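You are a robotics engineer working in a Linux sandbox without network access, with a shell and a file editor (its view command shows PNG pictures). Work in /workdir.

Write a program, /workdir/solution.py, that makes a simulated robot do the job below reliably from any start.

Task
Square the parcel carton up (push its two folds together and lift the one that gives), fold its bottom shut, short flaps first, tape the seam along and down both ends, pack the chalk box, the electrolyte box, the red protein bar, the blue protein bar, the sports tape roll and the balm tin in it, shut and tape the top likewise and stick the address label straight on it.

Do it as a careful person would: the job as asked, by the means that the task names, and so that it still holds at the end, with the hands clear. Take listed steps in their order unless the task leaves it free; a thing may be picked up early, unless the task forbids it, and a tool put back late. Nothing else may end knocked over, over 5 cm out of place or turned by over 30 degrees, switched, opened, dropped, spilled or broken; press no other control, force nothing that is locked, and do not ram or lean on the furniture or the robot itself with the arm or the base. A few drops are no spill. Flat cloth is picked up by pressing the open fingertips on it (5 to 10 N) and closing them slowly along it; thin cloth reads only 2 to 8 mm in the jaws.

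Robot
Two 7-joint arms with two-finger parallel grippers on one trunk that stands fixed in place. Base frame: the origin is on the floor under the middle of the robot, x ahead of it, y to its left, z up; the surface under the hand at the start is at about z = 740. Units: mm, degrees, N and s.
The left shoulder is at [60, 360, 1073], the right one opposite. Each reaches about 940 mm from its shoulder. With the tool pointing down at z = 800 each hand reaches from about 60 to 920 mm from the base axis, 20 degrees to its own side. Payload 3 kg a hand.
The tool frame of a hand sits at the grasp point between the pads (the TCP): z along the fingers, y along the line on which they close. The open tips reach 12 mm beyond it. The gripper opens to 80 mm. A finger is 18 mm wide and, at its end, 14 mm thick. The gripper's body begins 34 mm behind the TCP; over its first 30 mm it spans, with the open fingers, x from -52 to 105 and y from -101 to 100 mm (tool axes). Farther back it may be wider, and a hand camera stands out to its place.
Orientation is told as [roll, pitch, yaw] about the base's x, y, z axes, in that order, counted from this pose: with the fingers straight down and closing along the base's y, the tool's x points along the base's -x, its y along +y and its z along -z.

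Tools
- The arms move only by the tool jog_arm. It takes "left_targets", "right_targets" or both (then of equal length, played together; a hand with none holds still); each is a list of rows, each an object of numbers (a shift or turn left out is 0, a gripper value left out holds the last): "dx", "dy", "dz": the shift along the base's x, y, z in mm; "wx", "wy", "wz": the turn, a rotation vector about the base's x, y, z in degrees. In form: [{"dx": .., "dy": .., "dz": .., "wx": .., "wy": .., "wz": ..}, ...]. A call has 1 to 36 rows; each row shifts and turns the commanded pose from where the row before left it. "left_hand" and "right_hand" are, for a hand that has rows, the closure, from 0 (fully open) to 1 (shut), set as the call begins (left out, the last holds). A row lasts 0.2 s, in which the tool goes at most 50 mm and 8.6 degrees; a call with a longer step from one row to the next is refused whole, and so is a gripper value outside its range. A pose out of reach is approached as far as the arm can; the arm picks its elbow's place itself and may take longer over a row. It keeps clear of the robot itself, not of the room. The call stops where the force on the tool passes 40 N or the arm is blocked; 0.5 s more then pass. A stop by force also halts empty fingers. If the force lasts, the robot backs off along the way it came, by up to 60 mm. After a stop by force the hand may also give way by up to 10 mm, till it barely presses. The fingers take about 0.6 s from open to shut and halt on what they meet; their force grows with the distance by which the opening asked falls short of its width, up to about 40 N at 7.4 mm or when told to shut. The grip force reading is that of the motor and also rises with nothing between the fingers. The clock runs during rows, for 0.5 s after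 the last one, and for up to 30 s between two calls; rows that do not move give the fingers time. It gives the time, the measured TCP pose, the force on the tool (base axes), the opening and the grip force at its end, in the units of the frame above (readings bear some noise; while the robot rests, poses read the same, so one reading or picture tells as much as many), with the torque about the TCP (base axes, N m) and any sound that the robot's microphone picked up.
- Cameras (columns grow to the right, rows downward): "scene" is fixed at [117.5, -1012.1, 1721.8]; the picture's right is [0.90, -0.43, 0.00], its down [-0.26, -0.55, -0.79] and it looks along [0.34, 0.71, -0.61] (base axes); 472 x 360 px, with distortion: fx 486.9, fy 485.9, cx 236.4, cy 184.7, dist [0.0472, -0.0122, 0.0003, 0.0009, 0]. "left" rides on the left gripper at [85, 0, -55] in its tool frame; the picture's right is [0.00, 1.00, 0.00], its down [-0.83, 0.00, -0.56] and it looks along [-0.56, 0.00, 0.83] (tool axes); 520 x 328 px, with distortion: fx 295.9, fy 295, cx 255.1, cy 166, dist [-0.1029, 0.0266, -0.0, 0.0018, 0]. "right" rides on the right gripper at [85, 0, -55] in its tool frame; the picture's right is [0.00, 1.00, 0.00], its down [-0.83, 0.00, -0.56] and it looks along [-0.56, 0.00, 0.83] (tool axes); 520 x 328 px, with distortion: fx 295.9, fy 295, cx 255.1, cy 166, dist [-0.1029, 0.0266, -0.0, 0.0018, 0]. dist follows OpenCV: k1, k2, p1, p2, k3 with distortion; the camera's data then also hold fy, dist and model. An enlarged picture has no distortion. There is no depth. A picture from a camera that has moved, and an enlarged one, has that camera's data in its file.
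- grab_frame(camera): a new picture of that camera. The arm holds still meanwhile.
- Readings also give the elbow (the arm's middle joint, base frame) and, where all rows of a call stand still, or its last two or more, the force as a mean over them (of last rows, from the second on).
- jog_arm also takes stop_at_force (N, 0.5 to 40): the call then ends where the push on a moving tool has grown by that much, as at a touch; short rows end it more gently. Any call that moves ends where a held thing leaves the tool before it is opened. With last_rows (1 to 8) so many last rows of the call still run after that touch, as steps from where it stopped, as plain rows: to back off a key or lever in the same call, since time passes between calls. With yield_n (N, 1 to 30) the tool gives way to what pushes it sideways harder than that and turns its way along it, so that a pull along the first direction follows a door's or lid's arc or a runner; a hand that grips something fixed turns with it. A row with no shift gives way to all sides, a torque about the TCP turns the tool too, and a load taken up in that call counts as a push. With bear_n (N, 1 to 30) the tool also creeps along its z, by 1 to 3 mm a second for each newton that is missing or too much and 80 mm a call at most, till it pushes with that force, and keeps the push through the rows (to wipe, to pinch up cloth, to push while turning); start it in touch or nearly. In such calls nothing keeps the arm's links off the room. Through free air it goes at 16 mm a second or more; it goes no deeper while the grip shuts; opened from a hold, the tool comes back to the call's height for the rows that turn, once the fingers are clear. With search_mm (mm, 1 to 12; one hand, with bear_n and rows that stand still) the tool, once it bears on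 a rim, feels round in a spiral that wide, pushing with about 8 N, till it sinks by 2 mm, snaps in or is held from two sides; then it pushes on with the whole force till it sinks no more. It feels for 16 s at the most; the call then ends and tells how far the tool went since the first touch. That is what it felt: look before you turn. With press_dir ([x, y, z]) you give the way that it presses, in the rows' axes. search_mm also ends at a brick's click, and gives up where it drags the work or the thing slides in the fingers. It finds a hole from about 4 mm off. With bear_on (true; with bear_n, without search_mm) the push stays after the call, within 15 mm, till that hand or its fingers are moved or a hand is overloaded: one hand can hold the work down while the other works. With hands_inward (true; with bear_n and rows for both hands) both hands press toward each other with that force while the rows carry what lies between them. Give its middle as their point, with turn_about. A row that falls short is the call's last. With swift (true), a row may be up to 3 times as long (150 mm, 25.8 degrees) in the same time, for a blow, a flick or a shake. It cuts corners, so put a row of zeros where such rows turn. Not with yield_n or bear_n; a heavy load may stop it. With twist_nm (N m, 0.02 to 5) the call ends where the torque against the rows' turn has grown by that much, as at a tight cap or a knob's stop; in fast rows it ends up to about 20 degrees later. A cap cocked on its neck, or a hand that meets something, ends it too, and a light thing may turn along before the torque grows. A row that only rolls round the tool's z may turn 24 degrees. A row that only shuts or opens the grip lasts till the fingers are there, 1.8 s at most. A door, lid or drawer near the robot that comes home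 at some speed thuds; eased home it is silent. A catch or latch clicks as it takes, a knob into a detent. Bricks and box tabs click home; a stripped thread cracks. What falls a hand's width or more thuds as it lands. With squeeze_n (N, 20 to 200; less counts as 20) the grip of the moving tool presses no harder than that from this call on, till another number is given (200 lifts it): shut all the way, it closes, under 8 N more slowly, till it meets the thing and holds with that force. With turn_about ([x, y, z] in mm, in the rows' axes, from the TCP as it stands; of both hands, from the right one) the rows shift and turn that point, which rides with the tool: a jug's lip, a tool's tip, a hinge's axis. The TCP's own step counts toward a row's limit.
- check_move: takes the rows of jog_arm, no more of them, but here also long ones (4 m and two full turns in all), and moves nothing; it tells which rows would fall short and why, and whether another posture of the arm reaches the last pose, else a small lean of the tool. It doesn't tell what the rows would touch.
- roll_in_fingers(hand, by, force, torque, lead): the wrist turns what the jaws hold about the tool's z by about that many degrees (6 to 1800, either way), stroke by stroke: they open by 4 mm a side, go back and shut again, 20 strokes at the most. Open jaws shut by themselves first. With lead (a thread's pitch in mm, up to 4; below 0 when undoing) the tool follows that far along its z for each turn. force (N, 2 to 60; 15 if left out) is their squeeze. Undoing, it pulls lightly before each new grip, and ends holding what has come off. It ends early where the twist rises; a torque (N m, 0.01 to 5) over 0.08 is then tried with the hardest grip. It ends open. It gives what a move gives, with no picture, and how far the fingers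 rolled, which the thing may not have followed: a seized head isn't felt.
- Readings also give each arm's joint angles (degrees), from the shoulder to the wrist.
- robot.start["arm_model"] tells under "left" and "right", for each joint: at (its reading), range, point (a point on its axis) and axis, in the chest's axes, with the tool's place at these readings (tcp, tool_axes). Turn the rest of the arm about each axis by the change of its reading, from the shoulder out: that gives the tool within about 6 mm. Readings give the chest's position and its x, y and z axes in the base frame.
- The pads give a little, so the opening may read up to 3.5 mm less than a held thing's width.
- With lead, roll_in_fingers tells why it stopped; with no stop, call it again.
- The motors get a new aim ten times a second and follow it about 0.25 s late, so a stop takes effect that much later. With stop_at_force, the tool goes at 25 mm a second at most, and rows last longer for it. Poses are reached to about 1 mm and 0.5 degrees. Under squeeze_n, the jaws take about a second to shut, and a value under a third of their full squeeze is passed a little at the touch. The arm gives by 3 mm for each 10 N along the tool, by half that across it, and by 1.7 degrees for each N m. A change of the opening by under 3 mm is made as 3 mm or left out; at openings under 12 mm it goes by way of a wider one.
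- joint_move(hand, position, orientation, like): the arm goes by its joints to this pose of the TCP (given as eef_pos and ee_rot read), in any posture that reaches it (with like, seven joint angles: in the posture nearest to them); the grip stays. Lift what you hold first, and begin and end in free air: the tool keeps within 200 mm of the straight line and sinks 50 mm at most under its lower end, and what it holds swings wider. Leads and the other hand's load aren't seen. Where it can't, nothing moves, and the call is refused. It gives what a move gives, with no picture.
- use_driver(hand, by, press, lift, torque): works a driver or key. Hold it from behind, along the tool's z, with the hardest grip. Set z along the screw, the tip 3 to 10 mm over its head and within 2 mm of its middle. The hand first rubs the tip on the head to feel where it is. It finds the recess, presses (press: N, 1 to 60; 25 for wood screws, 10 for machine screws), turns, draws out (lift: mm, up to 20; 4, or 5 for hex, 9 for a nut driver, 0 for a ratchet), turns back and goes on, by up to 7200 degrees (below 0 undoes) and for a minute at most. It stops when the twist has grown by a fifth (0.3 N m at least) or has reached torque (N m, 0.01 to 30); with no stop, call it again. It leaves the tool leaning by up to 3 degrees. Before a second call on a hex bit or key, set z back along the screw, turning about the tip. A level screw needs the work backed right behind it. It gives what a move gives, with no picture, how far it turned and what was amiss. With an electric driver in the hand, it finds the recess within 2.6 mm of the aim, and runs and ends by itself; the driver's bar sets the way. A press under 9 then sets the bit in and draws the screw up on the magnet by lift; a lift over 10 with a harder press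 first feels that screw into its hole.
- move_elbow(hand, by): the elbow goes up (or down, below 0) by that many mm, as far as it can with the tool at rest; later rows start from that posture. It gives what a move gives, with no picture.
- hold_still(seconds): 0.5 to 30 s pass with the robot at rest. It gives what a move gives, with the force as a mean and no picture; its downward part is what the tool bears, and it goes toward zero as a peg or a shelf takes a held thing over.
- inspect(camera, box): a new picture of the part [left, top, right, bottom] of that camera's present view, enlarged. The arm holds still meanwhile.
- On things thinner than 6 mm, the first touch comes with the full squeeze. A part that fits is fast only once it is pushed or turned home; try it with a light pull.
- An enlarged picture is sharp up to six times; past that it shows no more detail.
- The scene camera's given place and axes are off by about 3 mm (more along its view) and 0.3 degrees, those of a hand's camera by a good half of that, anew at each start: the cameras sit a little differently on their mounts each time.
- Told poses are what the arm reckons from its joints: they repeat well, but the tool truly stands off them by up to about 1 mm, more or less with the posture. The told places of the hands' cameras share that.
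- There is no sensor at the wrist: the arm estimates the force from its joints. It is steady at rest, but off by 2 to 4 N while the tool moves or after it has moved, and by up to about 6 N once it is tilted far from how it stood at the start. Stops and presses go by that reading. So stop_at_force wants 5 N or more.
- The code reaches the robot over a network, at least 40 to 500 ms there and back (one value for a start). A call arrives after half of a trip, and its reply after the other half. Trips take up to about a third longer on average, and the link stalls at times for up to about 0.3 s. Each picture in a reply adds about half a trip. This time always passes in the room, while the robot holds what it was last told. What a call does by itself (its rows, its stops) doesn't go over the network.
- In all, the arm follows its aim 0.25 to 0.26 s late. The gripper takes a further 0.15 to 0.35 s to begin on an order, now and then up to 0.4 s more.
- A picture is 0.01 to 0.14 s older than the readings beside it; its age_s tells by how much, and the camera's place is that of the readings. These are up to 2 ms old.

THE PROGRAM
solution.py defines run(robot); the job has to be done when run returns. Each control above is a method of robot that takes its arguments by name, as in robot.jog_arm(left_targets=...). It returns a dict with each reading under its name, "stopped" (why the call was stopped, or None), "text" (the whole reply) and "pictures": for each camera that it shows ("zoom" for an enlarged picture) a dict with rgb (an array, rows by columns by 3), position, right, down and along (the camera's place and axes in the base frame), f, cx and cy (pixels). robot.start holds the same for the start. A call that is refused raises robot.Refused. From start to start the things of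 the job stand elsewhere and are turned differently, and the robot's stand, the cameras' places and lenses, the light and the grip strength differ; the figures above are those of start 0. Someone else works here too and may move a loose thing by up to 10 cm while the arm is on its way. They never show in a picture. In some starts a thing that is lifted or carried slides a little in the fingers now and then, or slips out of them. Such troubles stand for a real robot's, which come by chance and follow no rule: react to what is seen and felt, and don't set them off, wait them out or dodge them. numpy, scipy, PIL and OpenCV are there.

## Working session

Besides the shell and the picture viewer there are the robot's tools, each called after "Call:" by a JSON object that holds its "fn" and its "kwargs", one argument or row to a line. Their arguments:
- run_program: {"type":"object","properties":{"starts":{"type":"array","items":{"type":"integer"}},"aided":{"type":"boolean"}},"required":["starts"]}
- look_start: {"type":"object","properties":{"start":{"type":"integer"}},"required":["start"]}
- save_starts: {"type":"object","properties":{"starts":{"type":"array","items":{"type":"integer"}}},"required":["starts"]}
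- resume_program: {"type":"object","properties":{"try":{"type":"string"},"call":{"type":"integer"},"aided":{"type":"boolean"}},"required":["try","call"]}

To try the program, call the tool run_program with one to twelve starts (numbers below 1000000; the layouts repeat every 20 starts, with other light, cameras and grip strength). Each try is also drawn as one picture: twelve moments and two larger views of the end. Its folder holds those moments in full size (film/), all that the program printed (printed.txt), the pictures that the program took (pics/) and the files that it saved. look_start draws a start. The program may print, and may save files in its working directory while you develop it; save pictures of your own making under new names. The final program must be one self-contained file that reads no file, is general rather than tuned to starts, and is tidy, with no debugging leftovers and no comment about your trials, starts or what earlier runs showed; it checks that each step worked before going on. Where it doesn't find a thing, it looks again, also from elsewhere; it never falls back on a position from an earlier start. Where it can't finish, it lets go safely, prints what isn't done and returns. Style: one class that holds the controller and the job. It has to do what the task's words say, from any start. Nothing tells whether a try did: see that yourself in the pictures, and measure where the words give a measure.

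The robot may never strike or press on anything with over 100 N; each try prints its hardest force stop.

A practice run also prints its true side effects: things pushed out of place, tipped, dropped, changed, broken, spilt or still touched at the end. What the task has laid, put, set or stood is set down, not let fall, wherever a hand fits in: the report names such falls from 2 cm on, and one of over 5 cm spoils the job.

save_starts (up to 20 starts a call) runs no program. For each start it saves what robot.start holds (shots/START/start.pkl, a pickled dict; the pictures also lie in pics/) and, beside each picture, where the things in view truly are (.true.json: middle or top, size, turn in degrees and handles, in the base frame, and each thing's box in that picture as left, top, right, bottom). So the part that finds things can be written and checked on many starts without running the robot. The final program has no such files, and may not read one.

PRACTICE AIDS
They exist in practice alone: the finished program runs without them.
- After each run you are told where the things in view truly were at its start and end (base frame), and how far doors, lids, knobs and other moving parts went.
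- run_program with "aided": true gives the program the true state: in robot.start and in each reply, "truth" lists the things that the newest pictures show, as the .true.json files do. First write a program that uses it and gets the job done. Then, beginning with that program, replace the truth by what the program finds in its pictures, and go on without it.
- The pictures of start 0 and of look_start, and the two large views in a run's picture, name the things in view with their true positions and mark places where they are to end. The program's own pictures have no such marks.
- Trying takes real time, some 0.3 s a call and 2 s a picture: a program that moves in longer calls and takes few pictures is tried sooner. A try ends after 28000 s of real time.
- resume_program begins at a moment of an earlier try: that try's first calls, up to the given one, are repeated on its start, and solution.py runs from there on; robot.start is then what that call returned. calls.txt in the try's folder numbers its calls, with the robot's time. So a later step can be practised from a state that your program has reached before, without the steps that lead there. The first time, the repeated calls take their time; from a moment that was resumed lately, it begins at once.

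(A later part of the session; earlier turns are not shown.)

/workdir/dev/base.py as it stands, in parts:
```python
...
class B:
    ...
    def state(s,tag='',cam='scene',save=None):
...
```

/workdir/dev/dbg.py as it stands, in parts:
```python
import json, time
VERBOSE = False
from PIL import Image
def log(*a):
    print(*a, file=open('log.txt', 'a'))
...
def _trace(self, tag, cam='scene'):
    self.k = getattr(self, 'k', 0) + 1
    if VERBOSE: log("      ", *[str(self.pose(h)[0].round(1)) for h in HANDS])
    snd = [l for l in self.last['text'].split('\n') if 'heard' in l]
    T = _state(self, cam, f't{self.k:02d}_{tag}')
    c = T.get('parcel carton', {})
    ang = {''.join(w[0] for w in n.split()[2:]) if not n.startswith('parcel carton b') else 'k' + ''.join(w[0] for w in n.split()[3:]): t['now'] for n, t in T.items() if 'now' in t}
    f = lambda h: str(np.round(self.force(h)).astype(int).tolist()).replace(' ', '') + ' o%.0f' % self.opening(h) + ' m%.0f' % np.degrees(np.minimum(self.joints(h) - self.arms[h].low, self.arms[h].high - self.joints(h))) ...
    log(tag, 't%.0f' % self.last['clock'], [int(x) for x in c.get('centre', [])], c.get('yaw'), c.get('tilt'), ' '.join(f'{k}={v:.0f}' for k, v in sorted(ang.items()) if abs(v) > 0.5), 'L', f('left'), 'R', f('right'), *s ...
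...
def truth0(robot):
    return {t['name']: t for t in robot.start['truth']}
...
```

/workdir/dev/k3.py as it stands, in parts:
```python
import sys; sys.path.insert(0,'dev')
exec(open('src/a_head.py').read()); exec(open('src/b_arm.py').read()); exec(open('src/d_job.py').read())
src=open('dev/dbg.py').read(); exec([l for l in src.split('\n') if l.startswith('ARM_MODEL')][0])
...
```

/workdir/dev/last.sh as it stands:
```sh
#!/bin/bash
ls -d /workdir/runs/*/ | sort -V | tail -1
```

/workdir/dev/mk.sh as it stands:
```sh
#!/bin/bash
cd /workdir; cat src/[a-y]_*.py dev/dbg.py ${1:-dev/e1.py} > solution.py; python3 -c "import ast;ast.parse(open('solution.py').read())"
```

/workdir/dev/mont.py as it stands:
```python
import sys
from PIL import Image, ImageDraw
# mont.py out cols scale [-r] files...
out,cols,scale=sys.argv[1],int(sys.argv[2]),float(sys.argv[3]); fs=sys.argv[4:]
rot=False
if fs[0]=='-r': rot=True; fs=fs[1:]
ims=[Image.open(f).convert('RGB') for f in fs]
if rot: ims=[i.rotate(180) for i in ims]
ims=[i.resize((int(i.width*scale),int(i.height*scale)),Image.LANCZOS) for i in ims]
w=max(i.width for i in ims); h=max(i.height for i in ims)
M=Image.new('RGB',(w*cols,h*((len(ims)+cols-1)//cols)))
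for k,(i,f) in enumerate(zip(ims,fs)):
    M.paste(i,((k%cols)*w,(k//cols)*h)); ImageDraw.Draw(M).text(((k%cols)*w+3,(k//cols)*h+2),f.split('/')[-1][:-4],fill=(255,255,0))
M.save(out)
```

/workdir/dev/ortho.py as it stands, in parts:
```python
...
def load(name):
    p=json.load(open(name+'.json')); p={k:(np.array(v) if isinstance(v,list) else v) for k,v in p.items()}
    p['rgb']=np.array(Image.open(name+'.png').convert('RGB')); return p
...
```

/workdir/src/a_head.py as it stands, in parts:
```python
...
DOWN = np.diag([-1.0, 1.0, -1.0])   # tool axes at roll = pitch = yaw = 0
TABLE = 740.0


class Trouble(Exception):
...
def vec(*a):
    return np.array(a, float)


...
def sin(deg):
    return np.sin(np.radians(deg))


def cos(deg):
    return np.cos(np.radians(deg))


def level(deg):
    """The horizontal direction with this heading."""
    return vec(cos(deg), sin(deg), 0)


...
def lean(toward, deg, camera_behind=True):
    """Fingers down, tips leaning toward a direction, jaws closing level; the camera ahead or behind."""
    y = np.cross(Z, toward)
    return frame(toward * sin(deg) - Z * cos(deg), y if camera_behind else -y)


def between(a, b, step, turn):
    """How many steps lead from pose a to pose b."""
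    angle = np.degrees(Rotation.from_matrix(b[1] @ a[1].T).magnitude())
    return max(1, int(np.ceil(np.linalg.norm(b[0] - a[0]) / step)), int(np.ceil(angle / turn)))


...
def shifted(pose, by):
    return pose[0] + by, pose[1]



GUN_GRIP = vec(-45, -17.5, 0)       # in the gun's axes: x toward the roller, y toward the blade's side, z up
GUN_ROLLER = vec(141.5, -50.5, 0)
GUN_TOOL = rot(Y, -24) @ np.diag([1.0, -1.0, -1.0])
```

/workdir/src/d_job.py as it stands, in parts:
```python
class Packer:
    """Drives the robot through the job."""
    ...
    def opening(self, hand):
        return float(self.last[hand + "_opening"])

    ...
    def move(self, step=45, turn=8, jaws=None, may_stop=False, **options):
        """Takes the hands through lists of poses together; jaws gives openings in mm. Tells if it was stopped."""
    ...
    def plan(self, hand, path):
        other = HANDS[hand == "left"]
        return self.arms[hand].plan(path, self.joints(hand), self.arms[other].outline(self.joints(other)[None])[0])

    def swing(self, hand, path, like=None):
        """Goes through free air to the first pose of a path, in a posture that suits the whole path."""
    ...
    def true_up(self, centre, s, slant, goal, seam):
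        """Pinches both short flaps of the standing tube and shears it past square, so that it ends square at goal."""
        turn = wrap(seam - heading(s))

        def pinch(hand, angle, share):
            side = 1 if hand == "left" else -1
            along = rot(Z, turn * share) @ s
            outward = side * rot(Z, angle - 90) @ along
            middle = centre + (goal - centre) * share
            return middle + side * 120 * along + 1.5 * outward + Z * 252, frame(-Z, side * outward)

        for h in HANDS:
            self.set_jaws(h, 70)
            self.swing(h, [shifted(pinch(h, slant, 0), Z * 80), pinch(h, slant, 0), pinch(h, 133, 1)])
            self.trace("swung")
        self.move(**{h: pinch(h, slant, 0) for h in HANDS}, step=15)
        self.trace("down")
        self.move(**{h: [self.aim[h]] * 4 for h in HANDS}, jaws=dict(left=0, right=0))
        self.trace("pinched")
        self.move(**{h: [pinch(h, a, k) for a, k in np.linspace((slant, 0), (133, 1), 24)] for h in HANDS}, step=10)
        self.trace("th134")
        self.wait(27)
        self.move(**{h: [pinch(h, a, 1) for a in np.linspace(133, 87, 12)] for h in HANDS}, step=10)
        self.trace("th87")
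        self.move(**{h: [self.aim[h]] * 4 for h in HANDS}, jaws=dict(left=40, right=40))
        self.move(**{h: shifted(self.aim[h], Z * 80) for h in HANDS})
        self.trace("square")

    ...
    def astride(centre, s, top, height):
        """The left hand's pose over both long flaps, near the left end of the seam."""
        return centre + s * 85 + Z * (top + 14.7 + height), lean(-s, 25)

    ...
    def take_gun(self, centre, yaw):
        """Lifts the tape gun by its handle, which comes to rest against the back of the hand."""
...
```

Call:
{"fn": "resume_program", "kwargs": {
  "try": "056_start7",
  "call": 30,
  "aided": true
}}

```text
start 7: the program ran to its end; ended at 250 s after 69 calls; force stops 0; side effects: starter back bottom is still touched; starter front bottom is still touched; picture: runs/058_start7/film.png
truly, at the start (base frame, mm): parcel carton middle [456.0, 113.0, 742.0], turned -87.0 degrees; chalk box middle [623.0, 224.0, 757.0], turned 122.0 degrees; parcel carton inside top [411.0, 110.0, 828.0], turned -87.0 degrees; electrolyte box middle [390.0, 329.0, 753.0], turned 46.0 degrees; red protein bar middle [302.0, 433.0, 749.0], turned 143.0 degrees; blue protein bar middle [395.0, 511.0, 749.0], turned -84.0 degrees; sports tape roll middle [633.0, 379.0, 752.0], turned -94.0 degrees; balm tin middle [520.0, 412.0, 751.0], turned -19.0 degrees; address label middle [458.0, -406.0, 815.0], turned -94.0 degrees; parcel carton back top flap middle [558.0, -52.0, 752.0], turned to 0.0 degrees (shut 90.0, open 0.0); parcel carton back wall middle [465.0, -57.0, 752.0], turned to 178.0 degrees (shut 90.0, open 0.0); parcel carton front top flap middle [549.0, 118.0, 742.0], turned to 0.0 degrees (shut 90.0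, open 0.0); parcel carton back bottom flap middle [371.0, -62.0, 752.0], turned to 0.0 degrees (shut 90.0, open 0.0); parcel carton left top flap middle [544.0, 152.0, 749.0], turned to 0.0 degrees (shut 90.0, open 0.0); parcel carton left wall middle [454.0, 148.0, 749.0], turned to 2.0 degrees (shut 90.0, open 0.0); parcel carton front bottom flap middle [362.0, 107.0, 742.0], turned to 0.0 degrees (shut 90.0, open 0.0)
truly, at the end (base frame, mm): parcel carton middle [442.0, -81.0, 876.0], turned -65.0 degrees; chalk box middle [624.0, 224.0, 757.0], turned 122.0 degrees; parcel carton inside top [521.0, -44.0, 921.0], turned -65.0 degrees; electrolyte box middle [390.0, 329.0, 753.0], turned 46.0 degrees; red protein bar middle [302.0, 433.0, 749.0], turned 143.0 degrees; blue protein bar middle [395.0, 511.0, 749.0], turned -84.0 degrees; sports tape roll middle [633.0, 379.0, 752.0], turned -94.0 degrees; balm tin middle [520.0, 412.0, 751.0], turned -19.0 degrees; address label middle [458.0, -406.0, 815.0], turned -94.0 degrees; parcel carton left bottom flap middle [487.0, 27.0, 923.0], turned to 90.0 degrees (shut 90.0, open 0.0); parcel carton back bottom flap middle [560.0, -25.0, 927.0], turned to 90.3 degrees (shut 90.0, open 0.0); parcel carton front bottom flap middle [481.0, -63.0, 927.0], turned to 90.3 degrees (shut 90.0, open 0.0); parcel carton back wall middle [599.0, -7.0, 876.0], turned to 90.1 degrees (shut 90.0, open 0.0); parcel carton left top flap middle [469.0, 66.0, 787.0], turned to 0.0 degrees (shut 90.0, open 0.0); parcel carton right bottom flap middle [554.0, -115.0, 923.0], turned to 90.0 degrees (shut 90.0, open 0.0); parcel carton front top flap middle [442.0, -81.0, 783.0], turned to -0.1 degrees (shut 90.0, open 0.0)
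truly, parts that move: parcel carton back top flap turns from 90 (shut) to 0 (open) degrees: 0 at the start, 0 to 0 on the way, 0 at the end; parcel carton back wall turns from 90 (shut) to 0 (open) degrees: 178 at the start, 46.8 to 178 on the way, 90.1 at the end; parcel carton front top flap turns from 90 (shut) to 0 (open) degrees: 0 at the start, -0.1 to 1.5 on the way, -0.1 at the end; parcel carton back bottom flap turns from 90 (shut) to 0 (open) degrees: 0 at the start, -1.7 to 90.3 on the way, 90.3 at the end; parcel carton left top flap turns from 90 (shut) to 0 (open) degrees: 0 at the start, 0 to 0 on the way, 0 at the end; parcel carton left wall turns from 90 (shut) to 0 (open) degrees: 2 at the start, 2 to 133.2 on the way, 88.9 at the end; parcel carton front bottom flap turns from 90 (shut) to 0 (open) degrees: 0 at the start, -1.6 to 90.3 on the way, 90.3 at the end; parcel carton right bottom flap turns from 90 (shut) to 0 (open) degrees: -0 at the start, -0.2 to 120.4 on the way, 90 at the end
```

```bash
cd /workdir && cat $(dev/last.sh)log.txt
```

```text
swung t87 [384, 16, 876] -64.0 90 ftf=1 kw=129 lw=51 L [0,1,-2] o70 m37 R [-1,0,2] o6 m35
swung t93 [384, 16, 876] -64.0 90 kw=129 lw=51 rw=51 L [-1,0,-2] o70 m38 R [0,1,0] o70 m51
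down t95 [384, 16, 876] -64.0 90 kw=129 lw=51 rw=51 L [1,1,-1] o70 m31 R [0,0,1] o70 m45
pinched t97 [384, 20, 876] -65.0 90 kw=129 lw=51 rw=51 L [1,1,0] o3 m31 R [0,0,0] o3 m45
th134 t103 [487, -122, 876] -65.0 90 kw=47 lw=133 rw=133 L [-1,0,-1] o3 m44 R [-1,3,2] o3 m51
th87 t134 [439, -74, 876] -65.0 90 lw=88 rtf=1 rw=88 L [1,-1,-1] o3 m43 R [1,0,2] o3 m51
square t137 [439, -74, 876] -65.0 90 lw=87 rtf=1 rw=87 L [0,-1,-2] o40 m49 R [1,-1,1] o40 m56
   pose [520.  -40.3 740. ] 114.8 5
short t153 [439, -77, 876] -65.0 90 fbf=-2 ftf=1 kw=91 lbf=120 rbf=120 rtf=1 rw=89 L [3,-4,2] o0 m20 R [-1,5,4] o0 m57
shortoff t176 [440, -79, 876] -65.0 90 fbf=-2 kw=91 lbf=73 lw=89 rbf=73 rw=89 L [0,-1,-1] o0 m17 R [2,1,-1] o0 m69
   pose [519. -43. 740.] 115.5 4
hold t193 [440, -79, 876] -64.0 90 kw=91 lbf=93 lw=89 rbf=92 rw=89 L [0,-1,2] o79 m34 R [0,1,-1] o3 m45
f40 t195 [440, -79, 876] -64.0 90 fbf=39 kw=92 lbf=92 lw=88 rbf=92 rw=88 L [0,1,2] o80 m34 R [1,-1,1] o3 m43
f1 t222 [440, -79, 876] -64.0 90 fbf=38 ftf=1 kbf=-2 kw=91 lbf=88 rbf=85 rtf=1 rw=89 L [0,-1,0] o80 m35 R [4,1,-1] o30 m43
f2 t241 [441, -82, 877] -65.0 90 fbf=46 kbf=45 rbf=87 rtf=1 rw=90 L [1,-1,4] o80 m31 R [0,2,-1] o3 m59
shut t250 [442, -81, 876] -65.0 90 fbf=90 kbf=90 rbf=90 rtf=1 rw=90 L [-1,-1,17] o64 m30 R [1,1,-2] o30 m71
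```

```bash
cd /workdir
tail -3 runs/058_start7/calls.txt; python3 - <<'E'
s=open('src/d_job.py').read()
s=s.replace('''            self.trace("swung")\n''','').replace('''        self.trace("down")\n''','')
s+='''
    def tape(self, centre, s, top):
        """Rolls the gun up the right end, along the seam and down the left end, and cuts the tape there."""
        far = np.cross(s, Z)
        axes, roller = GUN_TOOL.T, GUN_TOOL.T @ (GUN_ROLLER - GUN_GRIP)

        def gun(along, height, slant):
            u, v = s * sin(slant) - Z * cos(slant), -s * cos(slant) - Z * sin(slant)
            tool = np.column_stack([u, v, np.cross(u, v)]) @ axes.T
            return centre + s * along + Z * (top + height) - tool @ roller, tool

        def brace(height):
            return centre + far * 74 - s * 10 + Z * (top + 15 + height), lean(-far, 30)

        wall = 123.3 + 12
        way = [gun(-wall - 40, 60, 12), gun(-wall - 40, -55, 12), gun(-wall, -55, 12), gun(-wall, 16, 12),
               gun(-30, 12, 5), gun(wall, 12, -48), gun(wall, -55, -50), gun(wall + 10, -55, -30)]
        room, like = self.arms["right"].plan(way, np.radians(TAPE_POSTURE), FAR_AWAY)
        self.trace("room%d" % room)
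        self.swing("right", way, like)
        self.move(right=way[1])
        self.move(right=gun(-wall - 8, -55, 12))
        self.trace("before")
        self.move(right=gun(-wall + 6, -55, 12), step=3)
        self.trace("wall")
        self.move(right=gun(-wall + 6, -12, 12), step=6)
        self.trace("up")
        self.move(right=[gun(-wall + 5, 0, 12), gun(-wall + 6, 9, 12), gun(-wall + 12, 12, 12), gun(-wall + 22, 10, 12)], step=4)
        self.trace("edge")
        self.move(right=gun(-10, 10, 5), step=12)
        self.trace("top")
        self.move(left=[self.astride(centre, s, top, 80), shifted(brace(80), far * 40 + s * 60), brace(30)])
        self.move(left=brace(-6), step=5)
        self.trace("brace")
        self.move(right=gun(wall - 14, 10, -46), step=10)
        self.trace("end")
        self.move(right=[gun(wall - 7, 9, -48), gun(wall - 2, 4, -50), gun(wall - 4, -5, -50), gun(wall - 6, -15, -50)], step=4)
        self.trace("corner")
        self.move(right=gun(wall - 6, -55, -50), step=6)
        self.trace("down")
        self.move(right=gun(wall - 3, -55, -38), turn=3)
        self.trace("cut38")
        self.move(right=gun(wall + 2, -55, -28), turn=3)
        self.trace("cut28")
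        self.move(right=gun(wall + 50, -55, -28), step=8)
        self.trace("away")
        self.move(right=gun(wall + 70, 70, -28), step=15)
        self.trace("off")
'''
open('src/d_job.py','w').write(s)
s=open('src/a_head.py').read()
s=s.rstrip()+'''
TAPE_POSTURE = (-80, 67, 85, 130, -125, 17, 70)
FAR_AWAY = np.full((1, 3), 1e4)

'''
open('src/a_head.py','w').write(s)
s=open('dev/dbg.py').read()
s=s.replace("""' o%.0f' % self.opening(h)""","""(' T' + str(np.round(self.last[h + '_ft_torque'], 2).tolist()).replace(' ', '') if h in TORQUE else '') + ' o%.1f' % self.opening(h)""").replace("VERBOSE = False","VERBOSE = False; TORQUE = ()")
open('dev/dbg.py','w').write(s)
E
cat > dev/e1.py <<'E'
TORQUE=('right',)
def run(robot):
    b=Packer(robot); c=vec(520.5,-44,740); s=level(115)
    b.aim['left']=b.astride(c,s,189,-7)
    try:
        b.take_gun(vec(519,-290,769),-18)
        b.tape(c,s,189)
    except Trouble as t: log('TROUBLE',t); b.trace('x')
E
dev/mk.sh
```

```text
97 247.9 s jog_arm
98 249.9 s jog_arm
99 250.0 s grab_frame
```

Call:
{"fn": "resume_program", "kwargs": {
  "try": "058_start7",
  "call": 99,
  "aided": true
}}

```text
start 7: the program ran to its end; ended at 258 s after 5 calls; force stops 1, the hardest at 40 N; side effects: starter back bottom is still touched; starter front bottom is still touched; picture: runs/059_start7/film.png
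truly, at the start (base frame, mm): parcel carton middle [456.0, 113.0, 742.0], turned -87.0 degrees; chalk box middle [623.0, 224.0, 757.0], turned 122.0 degrees; parcel carton inside top [411.0, 110.0, 828.0], turned -87.0 degrees; electrolyte box middle [390.0, 329.0, 753.0], turned 46.0 degrees; red protein bar middle [302.0, 433.0, 749.0], turned 143.0 degrees; blue protein bar middle [395.0, 511.0, 749.0], turned -84.0 degrees; sports tape roll middle [633.0, 379.0, 752.0], turned -94.0 degrees; balm tin middle [520.0, 412.0, 751.0], turned -19.0 degrees; address label middle [458.0, -406.0, 815.0], turned -94.0 degrees; parcel carton back top flap middle [558.0, -52.0, 752.0], turned to 0.0 degrees (shut 90.0, open 0.0); parcel carton back wall middle [465.0, -57.0, 752.0], turned to 178.0 degrees (shut 90.0, open 0.0); parcel carton front top flap middle [549.0, 118.0, 742.0], turned to 0.0 degrees (shut 90.0, open 0.0); parcel carton back bottom flap middle [371.0, -62.0, 752.0], turned to 0.0 degrees (shut 90.0, open 0.0); parcel carton left top flap middle [544.0, 152.0, 749.0], turned to 0.0 degrees (shut 90.0, open 0.0); parcel carton left wall middle [454.0, 148.0, 749.0], turned to 2.0 degrees (shut 90.0, open 0.0); parcel carton front bottom flap middle [362.0, 107.0, 742.0], turned to 0.0 degrees (shut 90.0, open 0.0)
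truly, at the end (base frame, mm): parcel carton middle [443.0, -82.0, 876.0], turned -65.0 degrees; chalk box middle [624.0, 224.0, 757.0], turned 122.0 degrees; parcel carton inside top [521.0, -44.0, 921.0], turned -65.0 degrees; blue protein bar middle [395.0, 511.0, 749.0], turned -84.0 degrees; sports tape roll middle [633.0, 379.0, 752.0], turned -94.0 degrees; balm tin middle [520.0, 412.0, 751.0], turned -19.0 degrees; address label middle [458.0, -406.0, 815.0], turned -94.0 degrees; red tape gun middle [497.0, -279.0, 769.0], turned -19.0 degrees; parcel carton back bottom flap middle [561.0, -25.0, 929.0], turned to 87.7 degrees (shut 90.0, open 0.0); parcel carton front bottom flap middle [482.0, -63.0, 929.0], turned to 87.9 degrees (shut 90.0, open 0.0); label feeder middle [484.0, -408.0, 777.0], turned -94.0 degrees; parcel carton right bottom flap middle [555.0, -115.0, 924.0], turned to 89.6 degrees (shut 90.0, open 0.0); parcel carton right top flap middle [573.0, -154.0, 787.0], turned to 0.7 degrees (shut 90.0, open 0.0); parcel carton right wall middle [573.0, -154.0, 876.0], turned to 90.0 degrees (shut 90.0, open 0.0); parcel carton front top flap middle [443.0, -82.0, 783.0], turned to 0.1 degrees (shut 90.0, open 0.0); leaflet middle [785.0, 82.0, 873.0], turned -89.0 degrees
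truly, parts that move: parcel carton back top flap turns from 90 (shut) to 0 (open) degrees: 0 at the start, 0 to 0 on the way, 0 at the end; parcel carton back wall turns from 90 (shut) to 0 (open) degrees: 178 at the start, 46.8 to 178 on the way, 90.1 at the end; parcel carton front top flap turns from 90 (shut) to 0 (open) degrees: 0 at the start, -0.2 to 0.1 on the way, 0.1 at the end; parcel carton back bottom flap turns from 90 (shut) to 0 (open) degrees: 0 at the start, -1.7 to 90.3 on the way, 87.7 at the end; parcel carton left top flap turns from 90 (shut) to 0 (open) degrees: 0 at the start, 0 to 0 on the way, 0 at the end; parcel carton left wall turns from 90 (shut) to 0 (open) degrees: 2 at the start, 2 to 133.2 on the way, 89.9 at the end; parcel carton front bottom flap turns from 90 (shut) to 0 (open) degrees: 0 at the start, -1.5 to 90.3 on the way, 87.9 at the end; parcel carton right bottom flap turns from 90 (shut) to 0 (open) degrees: -0 at the start, -0.2 to 120.4 on the way, 89.6 at the end
```

```bash
cd /workdir && cat $(dev/last.sh)log.txt
```

```text
TROUBLE stopped in row 3 (right hand): the force on the tool passed its limit at 40 N (the readings are from after the stop); the commanded pose is now the measured one
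x t258 [443, -82, 876] -65.0 90 fbf=88 kbf=88 rbf=90 rtf=1 rw=90 L [0,-2,6] o65.3 m30 R [-1,1,0] T[-0.17,-0.26,-0.04] o56.3 m28
```

```bash
cd /workdir && d=$(dev/last.sh); ls $d/film; tail -7 $d/calls.txt; python3 dev/mont.py /tmp/m.png 2 1.3 $d/t01*.png $d/film/$(ls $d/film | tail -1) $d/film/$(ls $d/film | tail -2 | head -1) $d/film/$(ls $d/film | tail -3 | head -1)
```

```text
00_81s.png
01_87s.png
02_103s.png
03_131s.png
04_139s.png
05_174s.png
06_185s.png
07_217s.png
08_231s.png
09_245s.png
10_258s.png
11_258s.png
98 249.9 s jog_arm
99 250.0 s grab_frame
100 251.9 s jog_arm
101 255.8 s joint_move
102 256.6 s jog_arm
103 258.1 s jog_arm
104 258.2 s grab_frame
```

View /tmp/m.png

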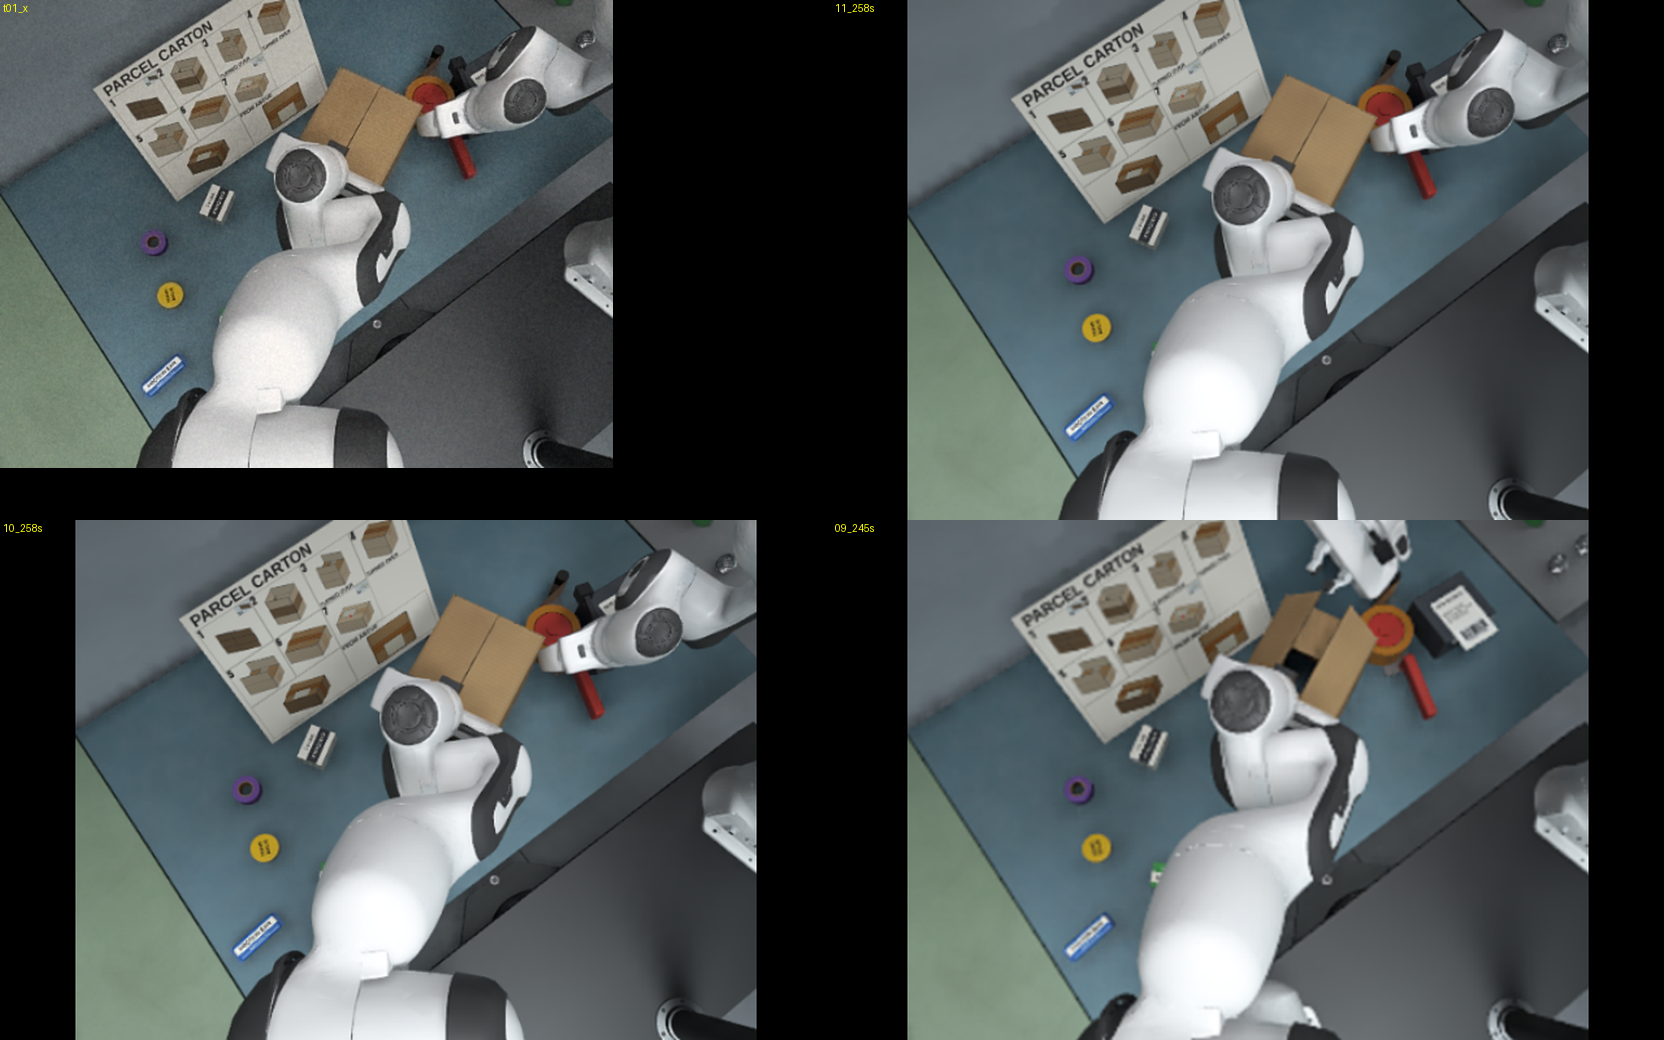

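```bash
cd /workdir
cat dev/ortho.py; python3 - <<'E'
import pickle,json,glob,numpy as np
for i in (0,1,7,13):
    s=pickle.load(open(f'shots/{i}/start.pkl','rb'))
    print(i,s['left_eef_pos'],s['right_eef_pos'],s['left_ee_rot'],s['right_ee_rot'],s['chest position'],np.round(s['pictures']['scene']['position']))
print({k:(v.shape if hasattr(v,'shape') else v) for k,v in s['pictures']['left'].items()})
P=[[pickle.load(open(f'shots/{i}/start.pkl','rb'))[h+'_eef_pos'] for h in ('left','right')] for i in range(20)]
print(np.min(P,0),np.max(P,0))
seen=set()
for f in sorted(glob.glob('shots/*/pics/*.true.json')):
    T=json.load(open(f)); T=T if isinstance(T,list) else T.get('things',T)
    for t in T:
        if t['name'] not in seen and 'parcel carton ' not in t['name']: seen.add(t['name']); print(t)
E
```

```text
import numpy as np, cv2, json
from PIL import Image
def load(name):
    p=json.load(open(name+'.json')); p={k:(np.array(v) if isinstance(v,list) else v) for k,v in p.items()}
    p['rgb']=np.array(Image.open(name+'.png').convert('RGB')); return p
def project(p,P):
    d=np.asarray(P,float)-p['position']; z=d@p['along']; x=d@p['right']/z; y=d@p['down']/z
    if 'dist' in p:
        k1,k2,p1,p2,k3=p['dist']; r2=x*x+y*y; g=1+r2*(k1+r2*(k2+r2*k3))
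        x,y=x*g+2*p1*x*y+p2*(r2+2*x*x), y*g+p1*(r2+2*y*y)+2*p2*x*y
    return np.stack([p['cx']+p['f']*x,p['cy']+p.get('fy',p['f'])*y],-1)
def ortho(p,o,u,v,ur,vr,s=4,grid=10):
    U,W=np.meshgrid(np.arange(ur[0],ur[1],1/s),np.arange(vr[1],vr[0],-1/s))
    uv=project(p,np.array(o)+U[...,None]*np.array(u)+W[...,None]*np.array(v)).astype(np.float32)
    im=cv2.remap(p['rgb'],uv[...,0],uv[...,1],cv2.INTER_CUBIC)
    im=(255*(im/255.)**0.7).astype(np.uint8)
    if grid:
        ov=im.copy()
        for g in range(int(np.ceil(ur[0]/grid))*grid,int(ur[1]),grid):
            cv2.line(ov,(int((g-ur[0])*s),0),(int((g-ur[0])*s),im.shape[0]),(0,255,0),1)
        for g in range(int(np.ceil(vr[0]/grid))*grid,int(vr[1]),grid):
            cv2.line(ov,(0,int((vr[1]-g)*s)),(im.shape[1],int((vr[1]-g)*s)),(0,255,0),1)
        im=cv2.addWeighted(im,0.8,ov,0.2,0)
        for g in range(int(np.ceil(ur[0]/grid/2))*grid*2,int(ur[1]),2*grid): cv2.putText(im,str(g),(int((g-ur[0])*s),10),0,0.35,(255,255,0))
        for g in range(int(np.ceil(vr[0]/grid/2))*grid*2,int(vr[1]),2*grid): cv2.putText(im,str(g),(0,int((vr[1]-g)*s)),0,0.35,(255,255,0))
    return im
0 [503.9, 349.6, 1001.4] [481.1, -63.1, 1034.0] [0.1, -0.1, -0.1] [-0.1, 0.1, 0.0] [-0.0, -0.0, 1073.2] [  118. -1012.  1722.]
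1 [491.4, 240.7, 1069.8] [601.9, -169.3, 1002.2] [0.0, 0.0, 0.0] [0.0, 0.0, 0.1] [0.1, -0.2, 1073.1] [ 338.  779. 1401.]
7 [430.4, 407.4, 1008.5] [514.3, -3.7, 978.8] [0.0, 0.1, -0.3] [0.0, 0.0, 0.0] [-0.2, -0.2, 1072.9] [ 225.  282. 1855.]
13 [443.8, 423.0, 1058.0] [407.8, -44.4, 1053.8] [0.0, 0.0, 0.1] [-0.1, 0.0, 0.0] [0.1, 0.1, 1073.2] [ 231. -726. 1596.]
{'position': (3,), 'right': (3,), 'down': (3,), 'along': (3,), 'f': 295.9, 'cx': 255.1, 'cy': 166.0, 'fy': 295.0, 'dist': (5,), 'model': 'radial', 'age_s': 0.032, 'rgb': (328, 520, 3)}
[[ 406.5  222.4  980.9]
 [ 406.8 -230.6  978.8]] [[ 548.9  492.5 1072. ]
 [ 666.9    3.2 1082.5]]
{'name': 'parcel carton', 'centre': [511.0, 104.0, 742.0], 'size': [240.0, 101.0, 4.0], 'yaw': -73.0, 'tilt': 0, 'foot_top_z': [740.0, 743.0], 'box': [98, -8, 151, 88]}
{'name': 'chalk box', 'centre': [691.0, 191.0, 757.0], 'size': [70.0, 50.0, 34.0], 'yaw': -91.0, 'tilt': 0, 'foot_top_z': [740.0, 774.0], 'box': [105, 185, 169, 229]}
{'name': 'electrolyte box', 'centre': [543.0, 334.0, 753.0], 'size': [82.0, 46.0, 26.0], 'yaw': 51.0, 'tilt': 0, 'foot_top_z': [740.0, 766.0], 'box': [194, 60, 281, 143]}
{'name': 'red protein bar', 'centre': [706.0, 300.0, 749.0], 'size': [90.0, 32.0, 19.0], 'yaw': -167.0, 'tilt': 0, 'foot_top_z': [740.0, 759.0], 'box': [196, 182, 237, 238]}
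{'name': 'blue protein bar', 'centre': [786.0, 417.0, 749.0], 'size': [90.0, 32.0, 19.0], 'yaw': -5.0, 'tilt': 0, 'foot_top_z': [740.0, 759.0], 'box': [283, 225, 313, 270]}
{'name': 'sports tape roll', 'centre': [580.0, 470.0, 752.0], 'size': [52.0, 52.0, 25.0], 'yaw': 17.0, 'tilt': 0, 'foot_top_z': [740.0, 765.0], 'box': [332, 108, 382, 157]}
{'name': 'balm tin', 'centre': [642.0, 392.0, 751.0], 'size': [52.0, 52.0, 22.0], 'yaw': 94.0, 'tilt': 0, 'foot_top_z': [740.0, 762.0], 'box': [266, 154, 308, 196]}
{'name': 'address label', 'centre': [665.0, -468.0, 815.0], 'size': [76.0, 114.0, 0.0], 'yaw': -75.0, 'tilt': 0, 'foot_top_z': [814.0, 816.0]}
{'name': 'red tape gun', 'centre': [530.0, -363.0, 769.0], 'size': [307.0, 125.0, 58.0], 'yaw': -13.0, 'tilt': 0, 'foot_top_z': [740.0, 798.0], 'handles': [[435.0, -358.0, 769.0]]}
{'name': 'leaflet', 'centre': [914.0, 96.0, 873.0], 'size': [420.0, 193.0, 265.0], 'yaw': -93.0, 'tilt': 0, 'foot_top_z': [740.0, 1005.0], 'box': [-11, 257, 186, 341]}
{'name': 'label feeder', 'centre': [739.0, -465.0, 777.0], 'size': [120.0, 118.0, 75.0], 'yaw': -90.0, 'tilt': 0, 'foot_top_z': [740.0, 815.0]}
```

```bash
cd /workdir && python3 - <<'E'
s=open('src/a_head.py').read()
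s=s.replace('''def between(a, b''','''def viewpoint(target, toward, slant, distance):
    """The hand's pose in which its camera looks at a target, slanting so many degrees from plumb toward a direction."""
    tool = lean(toward, slant - 34)
    return target - (toward * sin(slant) - Z * cos(slant)) * distance - tool @ CAMERA, tool


def between(a, b''').replace('TABLE = 740.0\n','TABLE = 740.0\nCAMERA = np.array([85.0, 0, -55])   # in the tool\'s axes\n')
open('src/a_head.py','w').write(s)
E
cat > dev/e1.py <<'E'
def run(robot):
    b=Packer(robot); T=truth0(robot)
    def snap(cam,name):
        T.update(b.state(cam,name))
    try:
        b.move(left=viewpoint(vec(560,340,TABLE),X,10,560),right=viewpoint(vec(600,-400,TABLE),X,10,540))
        snap('left','items'); snap('right','tools'); snap('scene','scene')
        b.move(right=viewpoint(vec(540,-40,TABLE),X,10,500))
        snap('right','flat')
    except Trouble as t: log('TROUBLE',t)
    json.dump(T,open('truth.json','w'))
E
dev/mk.sh
```

```text
(no output)
```

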